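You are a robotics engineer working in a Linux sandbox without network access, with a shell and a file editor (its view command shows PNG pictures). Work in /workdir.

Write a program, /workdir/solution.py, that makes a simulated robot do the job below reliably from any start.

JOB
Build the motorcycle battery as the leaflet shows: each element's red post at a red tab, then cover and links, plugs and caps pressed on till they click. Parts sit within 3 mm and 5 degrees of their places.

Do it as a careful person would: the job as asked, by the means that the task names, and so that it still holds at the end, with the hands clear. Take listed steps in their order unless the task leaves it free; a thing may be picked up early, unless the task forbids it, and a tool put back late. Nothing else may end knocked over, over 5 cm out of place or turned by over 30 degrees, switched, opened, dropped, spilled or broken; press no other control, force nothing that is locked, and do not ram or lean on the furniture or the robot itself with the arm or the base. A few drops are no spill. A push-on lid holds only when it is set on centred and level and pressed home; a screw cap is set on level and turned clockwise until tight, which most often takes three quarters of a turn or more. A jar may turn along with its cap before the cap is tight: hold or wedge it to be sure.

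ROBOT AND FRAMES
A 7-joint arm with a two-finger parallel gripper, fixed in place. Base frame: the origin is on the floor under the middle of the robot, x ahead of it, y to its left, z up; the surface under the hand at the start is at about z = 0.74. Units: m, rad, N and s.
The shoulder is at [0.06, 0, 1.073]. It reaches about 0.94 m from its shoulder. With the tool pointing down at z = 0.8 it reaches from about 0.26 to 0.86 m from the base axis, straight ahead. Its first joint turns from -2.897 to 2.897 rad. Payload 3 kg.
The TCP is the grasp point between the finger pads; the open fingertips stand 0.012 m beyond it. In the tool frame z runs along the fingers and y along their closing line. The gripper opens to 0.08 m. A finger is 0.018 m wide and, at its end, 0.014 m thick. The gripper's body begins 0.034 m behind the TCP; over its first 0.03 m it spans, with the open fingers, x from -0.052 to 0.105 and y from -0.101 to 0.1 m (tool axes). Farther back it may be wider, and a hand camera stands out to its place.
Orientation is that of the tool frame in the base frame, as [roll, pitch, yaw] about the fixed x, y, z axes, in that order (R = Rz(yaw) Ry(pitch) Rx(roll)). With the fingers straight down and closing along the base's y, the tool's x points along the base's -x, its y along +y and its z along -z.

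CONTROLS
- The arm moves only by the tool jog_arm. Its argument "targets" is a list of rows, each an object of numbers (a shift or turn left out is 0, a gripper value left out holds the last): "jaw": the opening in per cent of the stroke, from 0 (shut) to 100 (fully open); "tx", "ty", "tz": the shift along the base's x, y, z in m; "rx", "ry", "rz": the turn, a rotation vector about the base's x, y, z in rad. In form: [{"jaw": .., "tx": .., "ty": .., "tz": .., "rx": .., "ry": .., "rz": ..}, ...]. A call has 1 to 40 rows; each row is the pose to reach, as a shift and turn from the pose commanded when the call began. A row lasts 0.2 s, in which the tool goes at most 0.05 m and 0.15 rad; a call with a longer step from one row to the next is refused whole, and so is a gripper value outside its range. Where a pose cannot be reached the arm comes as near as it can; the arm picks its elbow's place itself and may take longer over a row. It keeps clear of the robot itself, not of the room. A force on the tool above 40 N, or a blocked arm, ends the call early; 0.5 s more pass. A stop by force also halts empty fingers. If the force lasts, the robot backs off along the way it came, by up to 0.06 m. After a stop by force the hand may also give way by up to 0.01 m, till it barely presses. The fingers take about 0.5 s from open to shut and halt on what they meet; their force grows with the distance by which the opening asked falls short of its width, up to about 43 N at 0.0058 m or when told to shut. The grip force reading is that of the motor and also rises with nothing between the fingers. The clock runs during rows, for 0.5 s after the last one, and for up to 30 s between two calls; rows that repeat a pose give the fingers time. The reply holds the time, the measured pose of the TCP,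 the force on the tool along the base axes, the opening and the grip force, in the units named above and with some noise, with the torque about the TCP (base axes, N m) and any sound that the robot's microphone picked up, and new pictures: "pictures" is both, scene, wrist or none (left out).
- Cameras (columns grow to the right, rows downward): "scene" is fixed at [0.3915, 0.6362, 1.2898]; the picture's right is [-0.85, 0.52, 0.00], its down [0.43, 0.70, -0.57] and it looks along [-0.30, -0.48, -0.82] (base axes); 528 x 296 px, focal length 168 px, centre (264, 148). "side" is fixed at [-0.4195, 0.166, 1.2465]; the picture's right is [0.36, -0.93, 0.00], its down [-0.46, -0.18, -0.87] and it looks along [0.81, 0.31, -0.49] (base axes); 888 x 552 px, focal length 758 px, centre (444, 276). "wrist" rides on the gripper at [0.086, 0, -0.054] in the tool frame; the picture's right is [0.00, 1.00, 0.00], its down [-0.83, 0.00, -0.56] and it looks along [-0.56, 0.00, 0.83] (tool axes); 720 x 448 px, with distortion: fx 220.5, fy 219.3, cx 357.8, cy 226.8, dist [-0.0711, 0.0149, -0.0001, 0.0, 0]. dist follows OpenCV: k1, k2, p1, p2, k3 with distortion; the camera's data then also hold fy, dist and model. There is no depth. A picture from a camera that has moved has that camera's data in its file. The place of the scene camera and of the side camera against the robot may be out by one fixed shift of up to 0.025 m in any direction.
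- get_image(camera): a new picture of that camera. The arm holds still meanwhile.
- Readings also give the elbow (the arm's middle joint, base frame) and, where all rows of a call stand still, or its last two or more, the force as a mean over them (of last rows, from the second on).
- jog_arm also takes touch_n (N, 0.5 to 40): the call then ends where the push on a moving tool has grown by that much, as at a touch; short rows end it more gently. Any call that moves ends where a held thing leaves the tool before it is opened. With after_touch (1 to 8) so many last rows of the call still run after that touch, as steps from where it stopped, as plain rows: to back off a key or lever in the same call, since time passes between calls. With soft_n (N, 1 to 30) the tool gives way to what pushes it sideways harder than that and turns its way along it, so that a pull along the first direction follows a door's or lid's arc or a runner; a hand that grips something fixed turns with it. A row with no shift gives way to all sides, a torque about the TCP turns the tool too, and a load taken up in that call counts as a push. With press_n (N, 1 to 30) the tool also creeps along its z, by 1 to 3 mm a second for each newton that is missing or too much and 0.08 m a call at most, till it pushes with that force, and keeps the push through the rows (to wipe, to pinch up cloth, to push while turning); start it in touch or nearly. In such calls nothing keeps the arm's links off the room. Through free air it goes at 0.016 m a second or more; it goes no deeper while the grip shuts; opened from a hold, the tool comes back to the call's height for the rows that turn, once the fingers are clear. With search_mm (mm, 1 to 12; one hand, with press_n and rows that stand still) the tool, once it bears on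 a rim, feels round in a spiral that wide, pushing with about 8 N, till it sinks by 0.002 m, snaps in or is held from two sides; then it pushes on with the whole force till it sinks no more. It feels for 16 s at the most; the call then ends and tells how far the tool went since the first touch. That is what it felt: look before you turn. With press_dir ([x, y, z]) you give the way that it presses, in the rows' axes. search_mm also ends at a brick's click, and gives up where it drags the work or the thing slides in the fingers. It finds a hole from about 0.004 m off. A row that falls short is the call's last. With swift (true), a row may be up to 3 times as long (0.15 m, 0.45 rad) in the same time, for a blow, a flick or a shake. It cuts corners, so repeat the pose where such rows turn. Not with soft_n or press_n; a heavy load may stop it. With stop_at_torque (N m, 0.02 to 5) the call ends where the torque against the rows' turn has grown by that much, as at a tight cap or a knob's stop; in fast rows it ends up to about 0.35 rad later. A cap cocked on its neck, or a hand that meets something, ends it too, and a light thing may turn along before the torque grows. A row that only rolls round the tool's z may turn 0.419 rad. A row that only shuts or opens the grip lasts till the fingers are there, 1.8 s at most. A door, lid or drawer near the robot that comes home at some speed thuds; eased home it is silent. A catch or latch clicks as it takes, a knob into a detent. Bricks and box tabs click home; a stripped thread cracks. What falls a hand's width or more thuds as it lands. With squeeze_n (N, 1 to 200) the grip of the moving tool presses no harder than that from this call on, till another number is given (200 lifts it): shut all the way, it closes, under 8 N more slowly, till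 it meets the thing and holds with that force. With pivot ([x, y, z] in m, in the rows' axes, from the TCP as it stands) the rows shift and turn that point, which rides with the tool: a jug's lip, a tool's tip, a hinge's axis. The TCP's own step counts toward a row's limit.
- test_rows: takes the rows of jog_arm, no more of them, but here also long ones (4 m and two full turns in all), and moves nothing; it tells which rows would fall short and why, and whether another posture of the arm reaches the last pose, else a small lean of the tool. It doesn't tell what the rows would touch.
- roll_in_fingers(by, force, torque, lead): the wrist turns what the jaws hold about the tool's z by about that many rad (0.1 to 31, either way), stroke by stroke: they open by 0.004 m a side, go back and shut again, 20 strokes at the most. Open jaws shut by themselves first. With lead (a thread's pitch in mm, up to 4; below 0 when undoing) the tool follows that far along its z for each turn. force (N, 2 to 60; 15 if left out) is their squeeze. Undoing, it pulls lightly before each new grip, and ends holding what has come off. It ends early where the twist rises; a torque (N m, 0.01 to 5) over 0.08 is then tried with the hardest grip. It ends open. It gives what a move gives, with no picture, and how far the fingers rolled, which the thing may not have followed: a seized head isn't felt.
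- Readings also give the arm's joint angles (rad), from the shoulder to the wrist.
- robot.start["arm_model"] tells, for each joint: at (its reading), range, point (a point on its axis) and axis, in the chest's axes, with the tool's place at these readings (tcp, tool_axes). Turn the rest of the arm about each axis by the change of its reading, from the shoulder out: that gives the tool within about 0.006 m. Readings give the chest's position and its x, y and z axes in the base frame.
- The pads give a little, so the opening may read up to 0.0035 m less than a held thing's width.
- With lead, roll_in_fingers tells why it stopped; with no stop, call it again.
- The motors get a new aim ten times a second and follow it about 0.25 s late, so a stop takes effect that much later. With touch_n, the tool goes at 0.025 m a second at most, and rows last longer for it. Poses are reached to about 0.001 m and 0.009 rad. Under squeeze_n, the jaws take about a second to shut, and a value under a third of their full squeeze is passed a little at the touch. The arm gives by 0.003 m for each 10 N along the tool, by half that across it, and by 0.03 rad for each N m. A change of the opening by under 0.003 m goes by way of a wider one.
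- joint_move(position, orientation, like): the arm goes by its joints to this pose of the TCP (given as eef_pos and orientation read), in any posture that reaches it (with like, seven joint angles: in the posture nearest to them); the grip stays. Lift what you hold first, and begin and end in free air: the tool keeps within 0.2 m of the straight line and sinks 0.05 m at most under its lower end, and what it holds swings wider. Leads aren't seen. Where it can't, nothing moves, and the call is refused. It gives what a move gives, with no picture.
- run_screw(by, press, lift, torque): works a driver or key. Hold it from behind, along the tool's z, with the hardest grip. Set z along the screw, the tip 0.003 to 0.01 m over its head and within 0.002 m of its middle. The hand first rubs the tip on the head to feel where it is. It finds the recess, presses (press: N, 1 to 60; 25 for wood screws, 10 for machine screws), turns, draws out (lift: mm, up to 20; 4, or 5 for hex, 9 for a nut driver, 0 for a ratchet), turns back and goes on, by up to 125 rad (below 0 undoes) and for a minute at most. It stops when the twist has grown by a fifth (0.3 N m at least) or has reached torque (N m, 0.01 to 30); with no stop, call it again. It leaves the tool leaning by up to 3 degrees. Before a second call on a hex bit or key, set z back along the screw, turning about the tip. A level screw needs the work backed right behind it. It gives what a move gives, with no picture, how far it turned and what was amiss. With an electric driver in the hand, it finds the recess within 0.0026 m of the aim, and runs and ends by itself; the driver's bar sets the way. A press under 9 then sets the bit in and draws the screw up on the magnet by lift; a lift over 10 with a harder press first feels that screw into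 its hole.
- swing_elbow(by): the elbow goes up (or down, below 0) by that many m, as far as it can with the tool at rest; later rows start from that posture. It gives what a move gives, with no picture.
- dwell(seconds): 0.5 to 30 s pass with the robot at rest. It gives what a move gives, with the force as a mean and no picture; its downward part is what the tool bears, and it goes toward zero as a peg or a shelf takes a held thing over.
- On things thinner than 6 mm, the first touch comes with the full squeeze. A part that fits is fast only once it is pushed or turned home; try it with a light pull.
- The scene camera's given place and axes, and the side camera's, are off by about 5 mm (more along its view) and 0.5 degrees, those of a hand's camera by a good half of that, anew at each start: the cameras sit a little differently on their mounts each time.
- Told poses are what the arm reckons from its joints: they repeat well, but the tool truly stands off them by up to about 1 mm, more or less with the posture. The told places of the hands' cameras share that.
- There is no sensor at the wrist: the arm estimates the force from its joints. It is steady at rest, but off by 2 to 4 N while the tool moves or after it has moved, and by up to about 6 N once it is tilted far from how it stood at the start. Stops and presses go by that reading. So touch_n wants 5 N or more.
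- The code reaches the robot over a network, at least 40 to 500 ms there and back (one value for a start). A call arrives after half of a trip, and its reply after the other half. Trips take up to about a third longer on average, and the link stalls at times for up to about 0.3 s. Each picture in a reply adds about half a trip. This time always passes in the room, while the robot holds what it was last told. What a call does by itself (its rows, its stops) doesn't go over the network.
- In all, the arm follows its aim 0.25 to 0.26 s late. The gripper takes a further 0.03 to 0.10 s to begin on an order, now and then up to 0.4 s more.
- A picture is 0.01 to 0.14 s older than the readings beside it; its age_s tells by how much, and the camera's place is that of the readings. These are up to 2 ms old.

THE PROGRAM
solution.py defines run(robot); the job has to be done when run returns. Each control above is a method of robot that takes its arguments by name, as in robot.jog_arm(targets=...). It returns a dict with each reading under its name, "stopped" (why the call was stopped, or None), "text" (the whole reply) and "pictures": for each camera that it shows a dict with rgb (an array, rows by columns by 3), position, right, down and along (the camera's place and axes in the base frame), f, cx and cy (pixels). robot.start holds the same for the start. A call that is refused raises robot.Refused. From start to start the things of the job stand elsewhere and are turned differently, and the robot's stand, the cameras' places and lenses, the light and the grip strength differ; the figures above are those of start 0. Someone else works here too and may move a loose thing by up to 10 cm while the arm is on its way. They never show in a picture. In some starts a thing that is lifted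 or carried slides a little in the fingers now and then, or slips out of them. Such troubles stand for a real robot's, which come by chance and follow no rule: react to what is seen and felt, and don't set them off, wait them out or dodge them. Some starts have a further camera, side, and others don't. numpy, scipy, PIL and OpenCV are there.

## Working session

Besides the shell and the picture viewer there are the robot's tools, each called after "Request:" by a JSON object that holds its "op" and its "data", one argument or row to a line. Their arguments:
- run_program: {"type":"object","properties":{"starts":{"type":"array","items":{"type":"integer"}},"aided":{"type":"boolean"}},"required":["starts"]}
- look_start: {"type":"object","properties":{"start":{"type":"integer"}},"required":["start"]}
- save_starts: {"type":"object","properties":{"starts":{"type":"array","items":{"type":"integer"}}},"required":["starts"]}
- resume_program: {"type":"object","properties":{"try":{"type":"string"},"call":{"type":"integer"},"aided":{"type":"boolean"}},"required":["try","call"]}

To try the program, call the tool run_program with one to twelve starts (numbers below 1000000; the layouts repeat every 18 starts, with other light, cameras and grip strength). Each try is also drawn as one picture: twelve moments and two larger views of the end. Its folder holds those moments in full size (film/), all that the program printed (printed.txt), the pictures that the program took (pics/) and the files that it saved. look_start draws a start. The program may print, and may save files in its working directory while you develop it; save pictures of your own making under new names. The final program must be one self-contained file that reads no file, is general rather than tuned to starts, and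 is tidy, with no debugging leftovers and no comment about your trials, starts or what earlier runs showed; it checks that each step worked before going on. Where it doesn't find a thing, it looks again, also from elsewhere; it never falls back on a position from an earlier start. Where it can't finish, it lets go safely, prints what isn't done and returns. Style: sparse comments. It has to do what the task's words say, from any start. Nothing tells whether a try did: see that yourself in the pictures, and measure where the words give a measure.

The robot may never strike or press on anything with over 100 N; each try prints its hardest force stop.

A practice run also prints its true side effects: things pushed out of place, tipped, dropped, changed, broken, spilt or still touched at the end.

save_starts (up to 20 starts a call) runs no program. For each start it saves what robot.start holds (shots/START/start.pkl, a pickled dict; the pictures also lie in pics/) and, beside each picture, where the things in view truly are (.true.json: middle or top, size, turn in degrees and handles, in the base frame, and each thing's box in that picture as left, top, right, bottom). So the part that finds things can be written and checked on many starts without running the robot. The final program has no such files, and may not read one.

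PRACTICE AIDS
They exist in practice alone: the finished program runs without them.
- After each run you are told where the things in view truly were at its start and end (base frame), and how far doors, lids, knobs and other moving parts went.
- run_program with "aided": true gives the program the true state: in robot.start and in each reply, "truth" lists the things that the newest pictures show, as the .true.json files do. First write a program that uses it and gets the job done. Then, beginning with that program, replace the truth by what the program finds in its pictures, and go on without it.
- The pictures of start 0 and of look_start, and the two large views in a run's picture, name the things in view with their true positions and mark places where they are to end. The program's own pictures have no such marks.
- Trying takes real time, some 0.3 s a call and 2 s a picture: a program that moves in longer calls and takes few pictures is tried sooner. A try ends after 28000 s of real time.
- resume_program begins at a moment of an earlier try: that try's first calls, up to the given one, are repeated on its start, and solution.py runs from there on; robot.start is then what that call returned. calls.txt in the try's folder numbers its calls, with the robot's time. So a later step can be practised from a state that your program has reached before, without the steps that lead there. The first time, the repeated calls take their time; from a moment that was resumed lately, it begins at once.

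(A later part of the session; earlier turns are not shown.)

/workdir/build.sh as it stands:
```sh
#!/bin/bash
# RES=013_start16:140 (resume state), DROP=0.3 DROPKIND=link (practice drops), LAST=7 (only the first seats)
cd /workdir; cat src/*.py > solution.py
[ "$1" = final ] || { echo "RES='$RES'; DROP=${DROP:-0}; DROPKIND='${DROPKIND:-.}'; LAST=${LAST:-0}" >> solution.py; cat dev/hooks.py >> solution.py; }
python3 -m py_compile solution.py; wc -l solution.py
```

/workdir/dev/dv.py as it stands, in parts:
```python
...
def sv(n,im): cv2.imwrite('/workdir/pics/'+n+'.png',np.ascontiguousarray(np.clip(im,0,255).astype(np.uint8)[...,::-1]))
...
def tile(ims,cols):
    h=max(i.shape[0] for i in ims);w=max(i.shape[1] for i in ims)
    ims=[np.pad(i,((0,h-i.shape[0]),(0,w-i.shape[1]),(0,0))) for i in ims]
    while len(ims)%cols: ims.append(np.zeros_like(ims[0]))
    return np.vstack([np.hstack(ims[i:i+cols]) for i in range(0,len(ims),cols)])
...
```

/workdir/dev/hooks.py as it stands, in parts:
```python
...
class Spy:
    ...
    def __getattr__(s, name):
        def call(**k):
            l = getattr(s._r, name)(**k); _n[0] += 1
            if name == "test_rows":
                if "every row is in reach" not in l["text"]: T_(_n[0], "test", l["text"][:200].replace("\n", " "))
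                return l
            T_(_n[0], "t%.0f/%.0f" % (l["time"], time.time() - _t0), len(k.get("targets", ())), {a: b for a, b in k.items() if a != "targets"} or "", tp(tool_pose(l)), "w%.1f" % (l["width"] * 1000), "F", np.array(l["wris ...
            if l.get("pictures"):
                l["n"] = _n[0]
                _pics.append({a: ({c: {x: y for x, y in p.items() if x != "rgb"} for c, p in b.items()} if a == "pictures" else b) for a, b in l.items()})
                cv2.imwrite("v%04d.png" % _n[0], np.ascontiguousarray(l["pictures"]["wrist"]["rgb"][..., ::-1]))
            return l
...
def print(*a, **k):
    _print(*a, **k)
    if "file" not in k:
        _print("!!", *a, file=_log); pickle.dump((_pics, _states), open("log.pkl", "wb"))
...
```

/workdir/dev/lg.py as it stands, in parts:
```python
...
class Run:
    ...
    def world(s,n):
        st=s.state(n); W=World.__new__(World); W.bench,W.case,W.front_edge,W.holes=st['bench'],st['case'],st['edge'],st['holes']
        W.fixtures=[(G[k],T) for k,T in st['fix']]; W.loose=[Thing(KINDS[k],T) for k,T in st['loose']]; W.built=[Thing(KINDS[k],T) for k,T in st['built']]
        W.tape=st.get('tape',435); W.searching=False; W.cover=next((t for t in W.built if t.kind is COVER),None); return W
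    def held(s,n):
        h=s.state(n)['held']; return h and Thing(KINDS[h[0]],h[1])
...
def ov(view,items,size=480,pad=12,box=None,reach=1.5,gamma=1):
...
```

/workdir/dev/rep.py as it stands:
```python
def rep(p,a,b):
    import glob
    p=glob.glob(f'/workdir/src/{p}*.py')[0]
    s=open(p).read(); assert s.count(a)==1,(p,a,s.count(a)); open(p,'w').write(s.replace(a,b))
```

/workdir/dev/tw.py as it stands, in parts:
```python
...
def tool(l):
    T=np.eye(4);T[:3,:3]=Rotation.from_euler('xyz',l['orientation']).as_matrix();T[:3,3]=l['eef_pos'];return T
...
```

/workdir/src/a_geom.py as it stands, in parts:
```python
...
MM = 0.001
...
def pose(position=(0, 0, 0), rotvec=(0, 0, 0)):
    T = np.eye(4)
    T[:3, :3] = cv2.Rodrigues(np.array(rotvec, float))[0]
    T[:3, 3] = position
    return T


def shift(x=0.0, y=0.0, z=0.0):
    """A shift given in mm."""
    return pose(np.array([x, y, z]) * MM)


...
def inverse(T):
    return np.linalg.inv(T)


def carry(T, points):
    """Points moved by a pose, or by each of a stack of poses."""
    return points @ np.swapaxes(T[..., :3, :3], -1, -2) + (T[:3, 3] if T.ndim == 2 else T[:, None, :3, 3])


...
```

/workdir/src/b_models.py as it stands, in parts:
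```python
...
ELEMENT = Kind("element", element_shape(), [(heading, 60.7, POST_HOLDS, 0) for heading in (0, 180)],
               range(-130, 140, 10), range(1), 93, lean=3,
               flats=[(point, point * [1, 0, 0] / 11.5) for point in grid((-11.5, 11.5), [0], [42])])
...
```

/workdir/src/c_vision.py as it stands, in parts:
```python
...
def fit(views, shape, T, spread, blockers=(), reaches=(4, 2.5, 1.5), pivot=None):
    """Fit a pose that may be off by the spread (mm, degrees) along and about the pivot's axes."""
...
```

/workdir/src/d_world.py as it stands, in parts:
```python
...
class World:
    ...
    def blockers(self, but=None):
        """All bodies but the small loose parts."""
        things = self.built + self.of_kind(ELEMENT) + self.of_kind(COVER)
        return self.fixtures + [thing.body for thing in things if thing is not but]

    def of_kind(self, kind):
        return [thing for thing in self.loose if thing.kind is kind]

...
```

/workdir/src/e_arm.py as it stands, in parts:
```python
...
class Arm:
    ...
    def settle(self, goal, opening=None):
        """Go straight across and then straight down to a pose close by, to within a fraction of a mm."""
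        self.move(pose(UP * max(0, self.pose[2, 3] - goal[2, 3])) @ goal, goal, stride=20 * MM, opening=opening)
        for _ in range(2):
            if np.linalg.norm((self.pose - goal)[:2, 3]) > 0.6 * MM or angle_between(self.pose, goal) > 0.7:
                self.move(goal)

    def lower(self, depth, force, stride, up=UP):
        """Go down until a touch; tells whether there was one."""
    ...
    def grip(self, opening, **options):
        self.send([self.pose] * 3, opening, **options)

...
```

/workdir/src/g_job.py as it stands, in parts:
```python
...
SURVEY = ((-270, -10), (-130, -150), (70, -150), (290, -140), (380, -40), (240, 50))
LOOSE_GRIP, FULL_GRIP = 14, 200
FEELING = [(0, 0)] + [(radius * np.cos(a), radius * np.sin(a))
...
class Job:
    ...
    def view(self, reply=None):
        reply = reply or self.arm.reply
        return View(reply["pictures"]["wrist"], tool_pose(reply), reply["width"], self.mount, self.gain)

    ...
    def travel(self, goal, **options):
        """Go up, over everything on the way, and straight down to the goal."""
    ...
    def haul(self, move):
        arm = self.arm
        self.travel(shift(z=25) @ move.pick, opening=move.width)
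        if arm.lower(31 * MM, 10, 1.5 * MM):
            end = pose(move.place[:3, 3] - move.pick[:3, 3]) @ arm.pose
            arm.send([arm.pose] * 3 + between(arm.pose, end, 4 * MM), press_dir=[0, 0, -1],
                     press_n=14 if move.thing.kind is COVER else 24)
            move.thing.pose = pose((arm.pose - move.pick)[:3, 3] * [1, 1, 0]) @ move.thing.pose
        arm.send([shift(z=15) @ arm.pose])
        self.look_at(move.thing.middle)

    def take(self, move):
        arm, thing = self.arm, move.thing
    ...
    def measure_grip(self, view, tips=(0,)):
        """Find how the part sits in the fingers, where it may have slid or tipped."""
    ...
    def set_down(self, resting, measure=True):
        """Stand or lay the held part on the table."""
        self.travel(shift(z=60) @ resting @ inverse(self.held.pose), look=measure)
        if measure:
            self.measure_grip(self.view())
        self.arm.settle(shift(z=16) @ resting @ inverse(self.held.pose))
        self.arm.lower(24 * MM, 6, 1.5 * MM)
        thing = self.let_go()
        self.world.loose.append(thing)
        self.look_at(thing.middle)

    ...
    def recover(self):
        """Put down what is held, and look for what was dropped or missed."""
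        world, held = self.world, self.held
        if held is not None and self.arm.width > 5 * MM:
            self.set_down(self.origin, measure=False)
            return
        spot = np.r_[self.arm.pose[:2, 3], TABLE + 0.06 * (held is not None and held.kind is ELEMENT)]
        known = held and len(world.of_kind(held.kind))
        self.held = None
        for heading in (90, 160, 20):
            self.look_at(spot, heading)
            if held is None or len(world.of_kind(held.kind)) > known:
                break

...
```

```bash
cd /workdir && cut -c1-165 runs/014_start16/trace.txt | sed 's/stopped in row/row/; s/: the held thing left the tool.*/ LEFT/' | grep -v "saw\|battery" | head -62
```

```text
   plan element [-156.8   55.    31.6] up-0 cost28.5 pick [-165.5   57.8   57.4] h-165 t-15 place [-201.   -35.7   57.4] h-165 t-15 haul cpu0.6
3 t276/174 2  [ 21.3 -16.8 153.5] h90 t-25 w79.8 F [ 1.2  0.  -1. ]  
4 t282/178 24 {'pictures': 'wrist'} [-165.9   58.3  117.5] h-165 t-15 w79.8 F [2.5 0.8 1.5]  
   plan element [-157.9   54.6   31.1] up-0 cost27.5 pick [-166.5   56.2   57.1] h-165 t-15 place [-235.6   44.9   57.1] h-165 t-15 haul cpu0.5
7 t285/180 5  [-165.7   56.1   81.3] h-165 t-15 w0.0 F [0.8 0.3 0. ]  
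8 t289/182 21 {'touch_n': 10} [-166.3   56.1   61.6] h-165 t-15 w0.0 F [ 0.1 -0.1  2.5] touch17 
9 t294/186 22 {'press_dir': [0, 0, -1], 'press_n': 24} [-231.1   52.4   61.5] h-165 t-15 w0.0 F [12.8  5.1 21.9]  
10 t294/187 1  [-235.3   44.7   61.8] h-165 t-15 w0.0 F [1.4 1.7 3. ]  
12 t296/188 5  [-235.2   45.   169.4] h-165 t-15 w0.0 F [-0.8  1.8  0.5]  
13 t301/191 19 {'pictures': 'wrist'} [-221.8   19.2  170.6] h90 t-5 w79.7 F [ 1.1  2.  -1. ]  
   plan element [-222.    49.1   34.6] up-0 cost13.4 pick [-175.4   50.1   37.9] h1 t9 place True hang cpu0.2
15 t306/197 20 {'pictures': 'wrist'} [-175.1   50.1   97.7] h1 t9 w79.7 F [-1.   0.3  2.3]  
17 t310/201 4  [-175.1   50.5  173.2] h1 t9 w79.7 F [-0.4 -0.2  0.3]  
18 t314/205 16 {'pictures': 'wrist'} [-221.3   17.8  173.8] h-270 t-5 w79.7 F [0.6 1.6 0.4]  
   plan element [-221.1   52.6   32.3] up0 cost13.5 pick [-174.7   52.1   37.3] h-1 t-9 place True hang cpu0.3
20 t320/210 20  [-174.8   52.8   97.1] h-1 t-9 w72.7 F [0.7 0.4 1.4]  
21 t322/211 6  [-174.9   52.8   59.8] h-1 t-8 w72.7 F [1.8 0.7 3.2]  
22 t324/212 6 {'touch_n': 9} [-174.7   52.6   37.1] h-1 t-8 w72.7 F [1.1 2.2 1.6]  
23 t326/214 3 {'squeeze_n': 14} [-174.6   52.5   37.3] h-1 t-8 w61.0 F [1.5 1.9 1.3]  
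24 t329/217 18  [-174.5   54.3  162.7] h-1 t-9 w48.4 F [1.5 1.5 3. ] row 11 LEFT
!! element 6: the arm stopped short: row 11 LEFT
25 t331/217 6  [-174.8   51.4   94.6] h-1 t-9 w18.5 F [ 0.6 -0.1  1.2]  
26 t333/219 7  [-176.6   52.7   59.3] h-1 t-8 w0.0 F [-3.1  0.2 11.3]  
27 t334/219 2  [-176.2   53.8   58.7] h-1 t-8 w0.0 F [-4.6  2.  19. ]  
28 t335/220 2  [-175.5   53.8   59.1] h-1 t-9 w0.0 F [-6.6  4.  26.5]  
29 t336/222 17 {'touch_n': 6} [-176.2   54.7   58.5] h-1 t-8 w0.0 F [-1.3  2.1  4.8] touch4 
30 t338/223 3  [-175.7   54.7   58.5] h-1 t-8 w66.1 F [0.2 2.9 3.2]  
31 t339/223 4  [-175.5   54.7   88.5] h-1 t-8 w66.1 F [0.  1.6 0.9]  
33 t341/225 5  [-175.8   54.   191.4] h-1 t-8 w66.1 F [0.1 0.5 0. ]  
34 t345/228 16 {'pictures': 'wrist'} [-221.8   24.1  191.6] h-270 t-5 w79.9 F [1.2 1.3 1.2]  
   plan element [-144.3   60.5   56.5] up1 cost1.3 pick [-144.3   60.5  107. ] h-185 t0 place [ 82.5   0.1 119. ] h0 t0 seat cpu0.3
37 t350/232 18 {'pictures': 'wrist'} [-144.5   60.7  167.5] h-186 t-0 w79.9 F [-0.4  0.6  2.7]  
   plan element [-143.9   60.2   56.5] up1 cost1.1 pick [-143.9   60.2  107. ] h-187 t0 place [ 82.5   0.1 119. ] h0 t0 seat cpu0.3
40 t354/235 6  [-143.7   60.   129.1] h-187 t-0 w74.5 F [-0.1  0.8  0.4]  
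41 t356/236 6 {'touch_n': 9} [-144.    60.3  107.2] h-187 t-0 w72.9 F [0.3 0.  1.2]  
42 t357/237 3 {'squeeze_n': 200} [-143.8   60.6  107.3] h-187 t0 w60.8 F [ 0.2 -0.1  1.1]  
43 t359/239 6  [-143.9   60.5  242. ] h-187 t0 w60.8 F [ 0.7  1.2 -5.7]  
44 t364/243 22  [ 99.9   6.5 242.8] h18 t0 w60.8 F [-1.9  0.4 -5.2]  
45 t366/246 7 {'pictures': 'wrist'} [126.7  -0.1 231.4] h-0 t-0 w60.8 F [ 1.6  0.5 -3.4]  
   grip [-1.2  0.3  0.4  0.3  1.5 -0.2] sup0.74
   aim [ 81.1  -0.4 119.3] h-0 t1
46 t368/248 8  [ 81.1  -0.5 215.5] h0 t1 w60.8 F [ 1.   2.  -3.7]  
47 t373/251 22 {'touch_n': 8} [ 81.6   0.3 118.8] h0 t1 w60.8 F [ 1.3  0.9 -5. ] touch22 
48 t375/252 3  [ 81.5  -0.8 118.9] h0 t1 w66.8 F [ 1.3  0.7 -0.7]  
49 t376/253 4  [ 81.3  -1.  148.8] h0 t1 w66.8 F [ 0.4 -0.7 -0.3]  
50 t378/255 4 {'pictures': 'wrist'} [ 81.5  -0.5 204.1] h0 t1 w79.8 F [0.6 1.5 1.5]  
   SEATED element 6 sup0.88 [-0.7 -0.4  0.   0.   0.  -0.3]
   plan cover [341.3 112.1  13. ] up1 cost12.1 pick [274.4  44.4  28.4] h75 t10 place [279.4 -25.4  28.4] h75 t10 haul cpu1.1
53 t384/261 19 {'pictures': 'wrist'} [273.9  44.5 108.5] h75 t10 w79.8 F [0.4 0.4 0.5]  
   plan cover [341.2 112.5  13. ] up1 cost12.1 pick [274.2  44.9  28.4] h75 t10 place [279.3 -25.   28.4] h75 t10 haul cpu1.0
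56 t388/265 6  [274.4  44.5  52.8] h75 t10 w0.0 F [1.  0.2 1.9]  
57 t392/268 21 {'touch_n': 10} [274.6  45.1  28.2] h75 t10 w0.0 F [-0.2 -1.   4.2] touch21 
58 t398/273 22 {'press_dir': [0, 0, -1], 'press_n': 14} [280.1 -21.1  28.3] h75 t11 w0.0 F [ 2.8  4.3 11.3]  
59 t398/274 1  [280.1 -25.5  34.2] h75 t10 w0.0 F [0.7 0.4 0.8]  
61 t400/275 5  [279.8 -25.2 144.4] h75 t10 w0.0 F [-0.3  0.7 -0.2]  
62 t402/277 5 {'pictures': 'wrist'} [347.5  -8.3 143.6] h-270 t5 w79.7 F [0.5 0.1 1.1]  
   plan cover [347.2  43.1  13. ] up1 cost6.4 pick [286.3  17.7  29.5] h-157 t-5 place [-66.   -0.1 128.5] h-180 t-5 seat cpu0.2
65 t409/283 21 {'pictures': 'wrist'} [285.8  17.5 110.3] h-157 t-5 w79.7 F [0.4 1.3 1. ]  
   plan cover [347.6  43.6  13. ] up1 cost6.1 pick [286.7  18.   29.5] h-157 t-5 place [-66.   -0.1 128.5] h-180 t-5 seat cpu0.2
68 t412/286 7  [287.4  17.7  51.6] h-157 t-5 w34.4 F [-1.2  0.9  2.8]  
69 t413/287 2  [287.5  17.8  51.6] h-158 t-5 w34.4 F [-1.3  0.8  3.7]  
70 t414/287 2  [285.8  18.6  51.2] h-157 t-5 w34.4 F [-0.8  0.7  3.8]  
```

```bash
cd /workdir && cat > /tmp/e6.py <<'EOF'
exec(open('/workdir/dev/rep.py').read())
rep('g_','LOOSE_GRIP, FULL_GRIP = 14, 200','LOOSE_GRIP, FULL_GRIP = 200, 200')
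rep('g_','''        self.travel(shift(z=60) @ resting @ inverse(self.held.pose), look=measure)
        if measure:
            self.measure_grip(self.view())
        self.arm.settle(shift(z=16) @ resting @ inverse(self.held.pose))
        self.arm.lower(24 * MM, 6, 1.5 * MM)
''','''        arm = self.arm
        self.travel(shift(z=60 if measure or self.held.kind.cue else 130) @ resting @ inverse(self.held.pose), look=measure)
        if measure:
            self.measure_grip(self.view())
            arm.settle(shift(z=16) @ resting @ inverse(self.held.pose))
        level = (resting @ inverse(self.held.pose))[2, 3]
        # A touch that comes early is tried once more, as it may have been noise.
        for _ in range(2):
            if arm.pose[2, 3] > level + 4 * MM:
                arm.lower(arm.pose[2, 3] - level + 8 * MM, 6, (1.5 if measure else 3) * MM)
''')
rep('g_','''        if held is not None and self.arm.width > 5 * MM:
''','''        if held is not None:
            self.arm.grip(0)
        if held is not None and self.arm.width > 5 * MM:
''')
EOF
python3 /tmp/e6.py; RES=013_start16:148 LAST=6 ./build.sh; cat > dev/tr.sh <<'EOF'
#!/bin/bash
cut -c1-${W:-165} /workdir/runs/$1*/trace.txt | sed 's/stopped in row/row/; s/: the held thing left the tool.*/ LEFT/; s/{.pictures.: .wrist.}/PIC/; s/ cpu[0-9.]*$//; s/\([0-9]\) t\([0-9]*\)\/[0-9]*/\1 t\2/; s/  */ /g' | grep -v "saw\|^ battery"
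EOF
chmod +x dev/tr.sh
```

```text
1819 solution.py
```

Request:
{"op": "resume_program", "data": {
  "try": "013_start16",
  "call": 148,
  "aided": true
}}

```text
start 16: the program ran to its end; ended at 825 s after 280 calls; force stops 2, the hardest at 40 N; side effects: none; picture: runs/015_start16/film.png
truly, at the start (base frame, m): cell element middle [0.269, 0.636, 0.801], turned -45.0 degrees; cell element middle [0.318, 0.587, 0.801], turned -45.0 degrees; cell element middle [0.368, 0.537, 0.801], turned -45.0 degrees; cell element middle [0.361, 0.728, 0.801], turned -45.0 degrees; cell element middle [0.41, 0.679, 0.801], turned -45.0 degrees; cell element middle [0.46, 0.629, 0.801], turned -45.0 degrees; motorcycle battery cover middle [0.884, 0.288, 0.753], turned -22.0 degrees; cell link middle [0.638, 0.278, 0.751], turned -142.0 degrees; cell link middle [0.72, 0.352, 0.751], turned -38.0 degrees; cell link middle [0.708, 0.23, 0.751], turned 65.0 degrees; cell link middle [0.771, 0.168, 0.751], turned -81.0 degrees; cell link middle [0.816, 0.065, 0.751], turned 21.0 degrees; push-in vent plug middle [0.393, 0.363, 0.753], turned 48.0 degrees; push-in vent plug middle [0.535, 0.324, 0.753], turned -28.0 degrees; push-in vent plug middle [0.679, 0.334, 0.753], turned 12.0 degrees; push-in vent plug middle [0.554, 0.19, 0.753], turned 7.0 degrees
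truly, at the end (base frame, m): cell element middle [0.55, 0.462, 0.808], turned -45.0 degrees; cell element middle [0.504, 0.508, 0.808], turned -45.0 degrees; cell element middle [0.597, 0.416, 0.808], turned -45.0 degrees; cell element middle [0.574, 0.436, 0.808], turned 135.0 degrees; cell element middle [0.527, 0.484, 0.808], turned 136.0 degrees; cell element middle [0.504, 0.619, 0.771], turned 135.0 degrees; motorcycle battery cover middle [0.884, 0.288, 0.753], turned -22.0 degrees; cell link middle [0.638, 0.278, 0.751], turned -142.0 degrees; cell link middle [0.72, 0.352, 0.751], turned -38.0 degrees; cell link middle [0.708, 0.23, 0.751], turned 65.0 degrees; cell link middle [0.771, 0.168, 0.751], turned -81.0 degrees; cell link middle [0.816, 0.065, 0.751], turned 21.0 degrees; push-in vent plug middle [0.393, 0.363, 0.753], turned 48.0 degrees; push-in vent plug middle [0.535, 0.324, 0.753], turned -28.0 degrees; push-in vent plug middle [0.679, 0.334, 0.753], turned 12.0 degrees; push-in vent plug middle [0.554, 0.19, 0.753], turned 7.0 degrees
element 6: the fingers didn't close on the element as they should
element 6: the arm stopped short: stopped in row 6: the held thing left the tool; the commanded pose is now the measured one
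element 6: the arm stopped short: stopped in row 10: the held thing left the tool; the commanded pose is now the measured one
element 6: the arm stopped short: stopped in row 5: the held thing left the tool; the commanded pose is now the measured one
element 6: no element was found
element 6: no element was found
element 6: no element was found
stopped: element 6 could not be set in
not done: element 6
calls 280 real 518 s cpu 142 mem 463
```

```bash
cd /workdir && dev/tr.sh 015 | sed -n '7,45p'
```

```text
9 t295 29 {'press_dir': [0, 0, -1], 'press_n': 24} [-258.5 50.7 61.5] h-165 t-16 w0.0 F [18.9 6.1 24.6] 
10 t296 1 [-264. 41.2 61.7] h-165 t-15 w0.0 F [1.4 1.2 4.8] 
12 t298 5 [-265.7 39.7 168.8] h-165 t-15 w0.0 F [-1.4 0.4 1.4] 
13 t302 19 PIC [-249. 17.7 169.9] h90 t-5 w79.7 F [-0.3 1.2 -0.1] 
 plan element [-247.8 49.1 34.8] up0 cost12.5 pick [-201.3 49.1 39.5] h-180 t-11 place True hang
15 t308 20 PIC [-201. 48.6 99.4] h-180 t-11 w79.7 F [0.5 1.4 0.8] 
 plan element [-251.7 50.7 30. ] up-0 cost13.3 pick [-205.1 50.8 32.3] h0 t-2 place True hang
17 t314 23 [-204.8 51.3 98.8] h24 t-0 w72.7 F [0.5 1.8 0.4] 
18 t316 8 [-205.7 50.7 92.8] h0 t-2 w72.7 F [1.1 0.9 1.4] 
19 t318 6 [-204.4 51. 54.7] h0 t-2 w72.7 F [0.8 0.6 0.7] 
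20 t319 2 [-205.2 51.3 53.7] h0 t-2 w72.7 F [1. 1.1 0.9] 
21 t321 6 {'touch_n': 9} [-205.1 50.6 32.5] h0 t-2 w72.7 F [ 0.7 -0.1 1.1] 
22 t322 3 {'squeeze_n': 200} [-205. 50.9 32.4] h0 t-2 w64.5 F [1.3 0.3 3.1] 
23 t324 3 [-205. 50.8 32.3] h0 t-2 w72.7 F [0.5 0.8 1.2] 
!! element 6: the fingers didn't close on the element as they should
25 t326 5 [-205.5 50. 139.7] h0 t-2 w72.7 F [ 0.9 1.7 -0.4] 
26 t329 15 PIC [-204.2 20.3 138.3] h-270 t-5 w79.7 F [1. 1.1 2.3] 
 plan element [-249.4 49.9 33.6] up-0 cost12.6 pick [-202.9 49.2 37.5] h-181 t-10 place True hang
28 t335 20 PIC [-203. 48.5 97.2] h-181 t-10 w79.7 F [-1.3 1.8 0.4] 
 plan element [-248.8 50.3 34.3] up-0 cost12.3 pick [-202.3 48.9 37.9] h-182 t-10 place True hang
30 t338 6 [-202.4 49.2 59.5] h-182 t-10 w72.7 F [0.2 0.7 1.1] 
31 t339 6 {'touch_n': 9} [-202.1 48.9 39.3] h-182 t-10 w72.7 F [0.1 1.4 2.1] 
32 t341 3 {'squeeze_n': 200} [-202.1 49. 39.1] h-182 t-10 w60.6 F [-0.5 -0.1 1.8] 
33 t345 18 [-202.1 49.7 269.7] h-182 t-10 w60.3 F [ 0.3 1.4 -4.6] 
34 t347 13 [-201.1 49.5 274. ] h-182 t16 w0.0 F [1.5 1.9 0.2] row 6 LEFT
!! element 6: the arm stopped short: row 6 LEFT
35 t348 3 [-203.3 49.2 273.4] h-181 t16 w0.0 F [0.8 3.4 1.8] 
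37 t353 21 PIC [-202.4 18.3 198.7] h90 t-5 w79.8 F [-0.2 0.5 -0.1] 
 plan element [-258.7 55. 32.2] up-0 cost12.8 pick [-212.3 57. 35.9] h-178 t-10 place True hang
39 t359 21 PIC [-212.2 56.5 96.3] h-178 t-10 w79.8 F [-0.4 2.5 1.9] 
 plan element [-257.8 53.6 34.5] up-0 cost12.4 pick [-211.3 55.5 38. ] h-178 t-9 place True hang
41 t362 6 [-211.8 55.6 59.4] h-178 t-9 w72.8 F [-1.2 0.7 1.6] 
42 t364 6 {'touch_n': 9} [-211.4 56.2 38.9] h-178 t-9 w72.8 F [-2.1 -0.5 0.4] 
43 t365 3 {'squeeze_n': 200} [-211.5 56.1 38.8] h-178 t-9 w60.5 F [-1.3 -0.2 0.5] 
44 t368 18 [-211.1 57.2 158.1] h-177 t-9 w0.0 F [-0.4 0.8 2. ] row 10 LEFT
!! element 6: the arm stopped short: row 10 LEFT
45 t369 3 [-211.5 57. 157.2] h-177 t-9 w0.0 F [0.1 1.2 1.1] 
47 t371 4 [-211.9 56.5 199.1] h-177 t-9 w0.0 F [0. 1.2 1.3] 
48 t375 16 PIC [-210.8 25.7 198.8] h90 t-5 w79.9 F [ 0.6 0.7 -2.4] 
```

```bash
cd /workdir && cat > /tmp/v2.py <<'EOF'
exec(open('/workdir/dev/lg.py').read())
R=Run('015_start16'); ims=[]
for n in (13,15,26,28,37,39):
    v=R.view(n); W=R.world(n); t=W.of_kind(ELEMENT)[0]
    tr=[x for x in R.pics[n]['truth'] if 'element' in str(x.get('name',x))]
    mid=[carry(inverse(W.bench),np.array(x['middle']))*1000 for x in tr]; mid=[m.round(1) for m in mid if m[0]<-110]
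    print(n,(carry(inverse(W.bench),t.middle)*1000).round(1),mid,fit([v],ELEMENT.shape,t.pose,(.1,0,0,0,0,0),W.blockers(t),reaches=(1.5,))[1:])
    ims.append(ov(v,[(ELEMENT.shape,t.pose,W.blockers(t))],size=400,pad=25))
for ns in ((13,15),(26,28),(37,39)):
    W=R.world(ns[1]); t=W.of_kind(ELEMENT)[0]
    T,s,c=fit([R.view(n) for n in ns],ELEMENT.shape,t.pose,(4,4,3,3,3,4),W.blockers(t)); print(carry(inverse(W.bench)@T,ELEMENT.shape.middle)*1000,s,c)
sv('t',tile(ims,3))
EOF
python3 /tmp/v2.py
```

```text
Traceback (most recent call last):
  File "/tmp/v2.py", line 6, in <module>
    mid=[carry(inverse(W.bench),np.array(x['middle']))*1000 for x in tr]; mid=[m.round(1) for m in mid if m[0]<-110]
                                         ~^^^^^^^^^^
KeyError: 'middle'
```

View /workdir/pics/t.png

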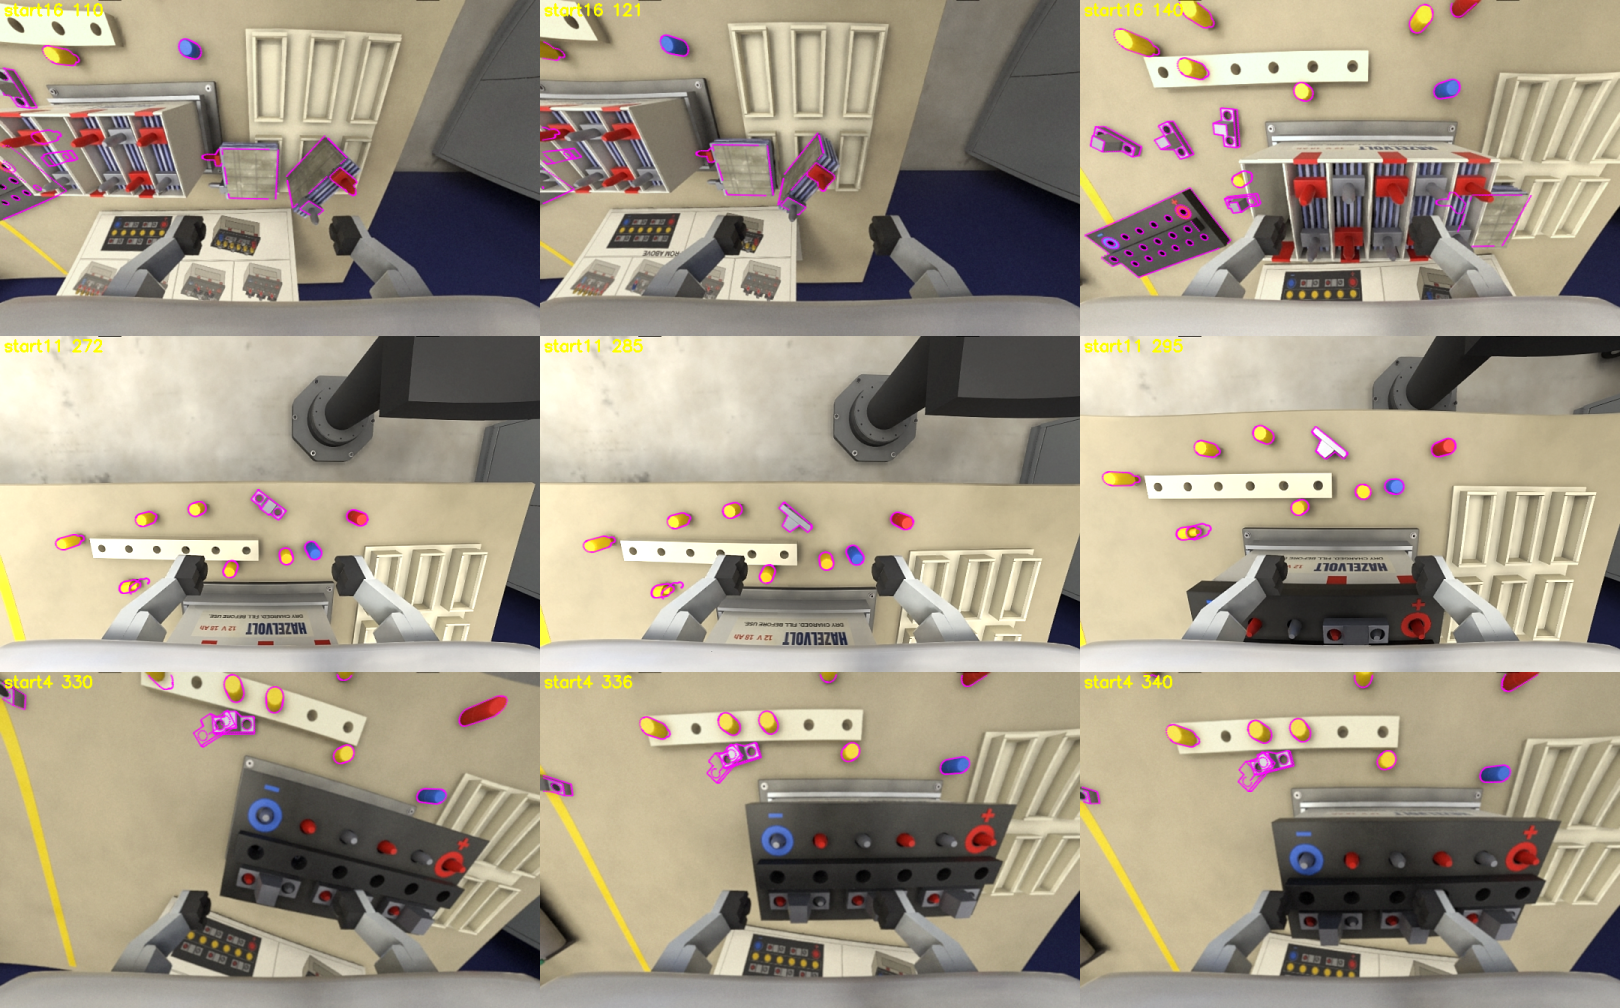

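```bash
cd /workdir && ls && cat build.sh && wc -l src/*.py
```

```text
__pycache__
all_truth.txt
build.sh
dev
pics
runs
shots
solution.py
src
start0
tools_list.py
tools_list2.py
#!/bin/bash
# RES=013_start16:140 (resume state), DROP=0.3 DROPKIND=link (practice drops), LAST=7 (only the first seats)
cd /workdir; cat src/*.py > solution.py
[ "$1" = final ] || { echo "RES='$RES'; DROP=${DROP:-0}; DROPKIND='${DROPKIND:-.}'; LAST=${LAST:-0}" >> solution.py; cat dev/hooks.py >> solution.py; }
python3 -m py_compile solution.py; wc -l solution.py
  179 src/a_geom.py
  175 src/b_models.py
  247 src/c_vision.py
  324 src/d_world.py
   99 src/e_arm.py
  295 src/f_plan.py
  391 src/g_job.py
 1710 total
```

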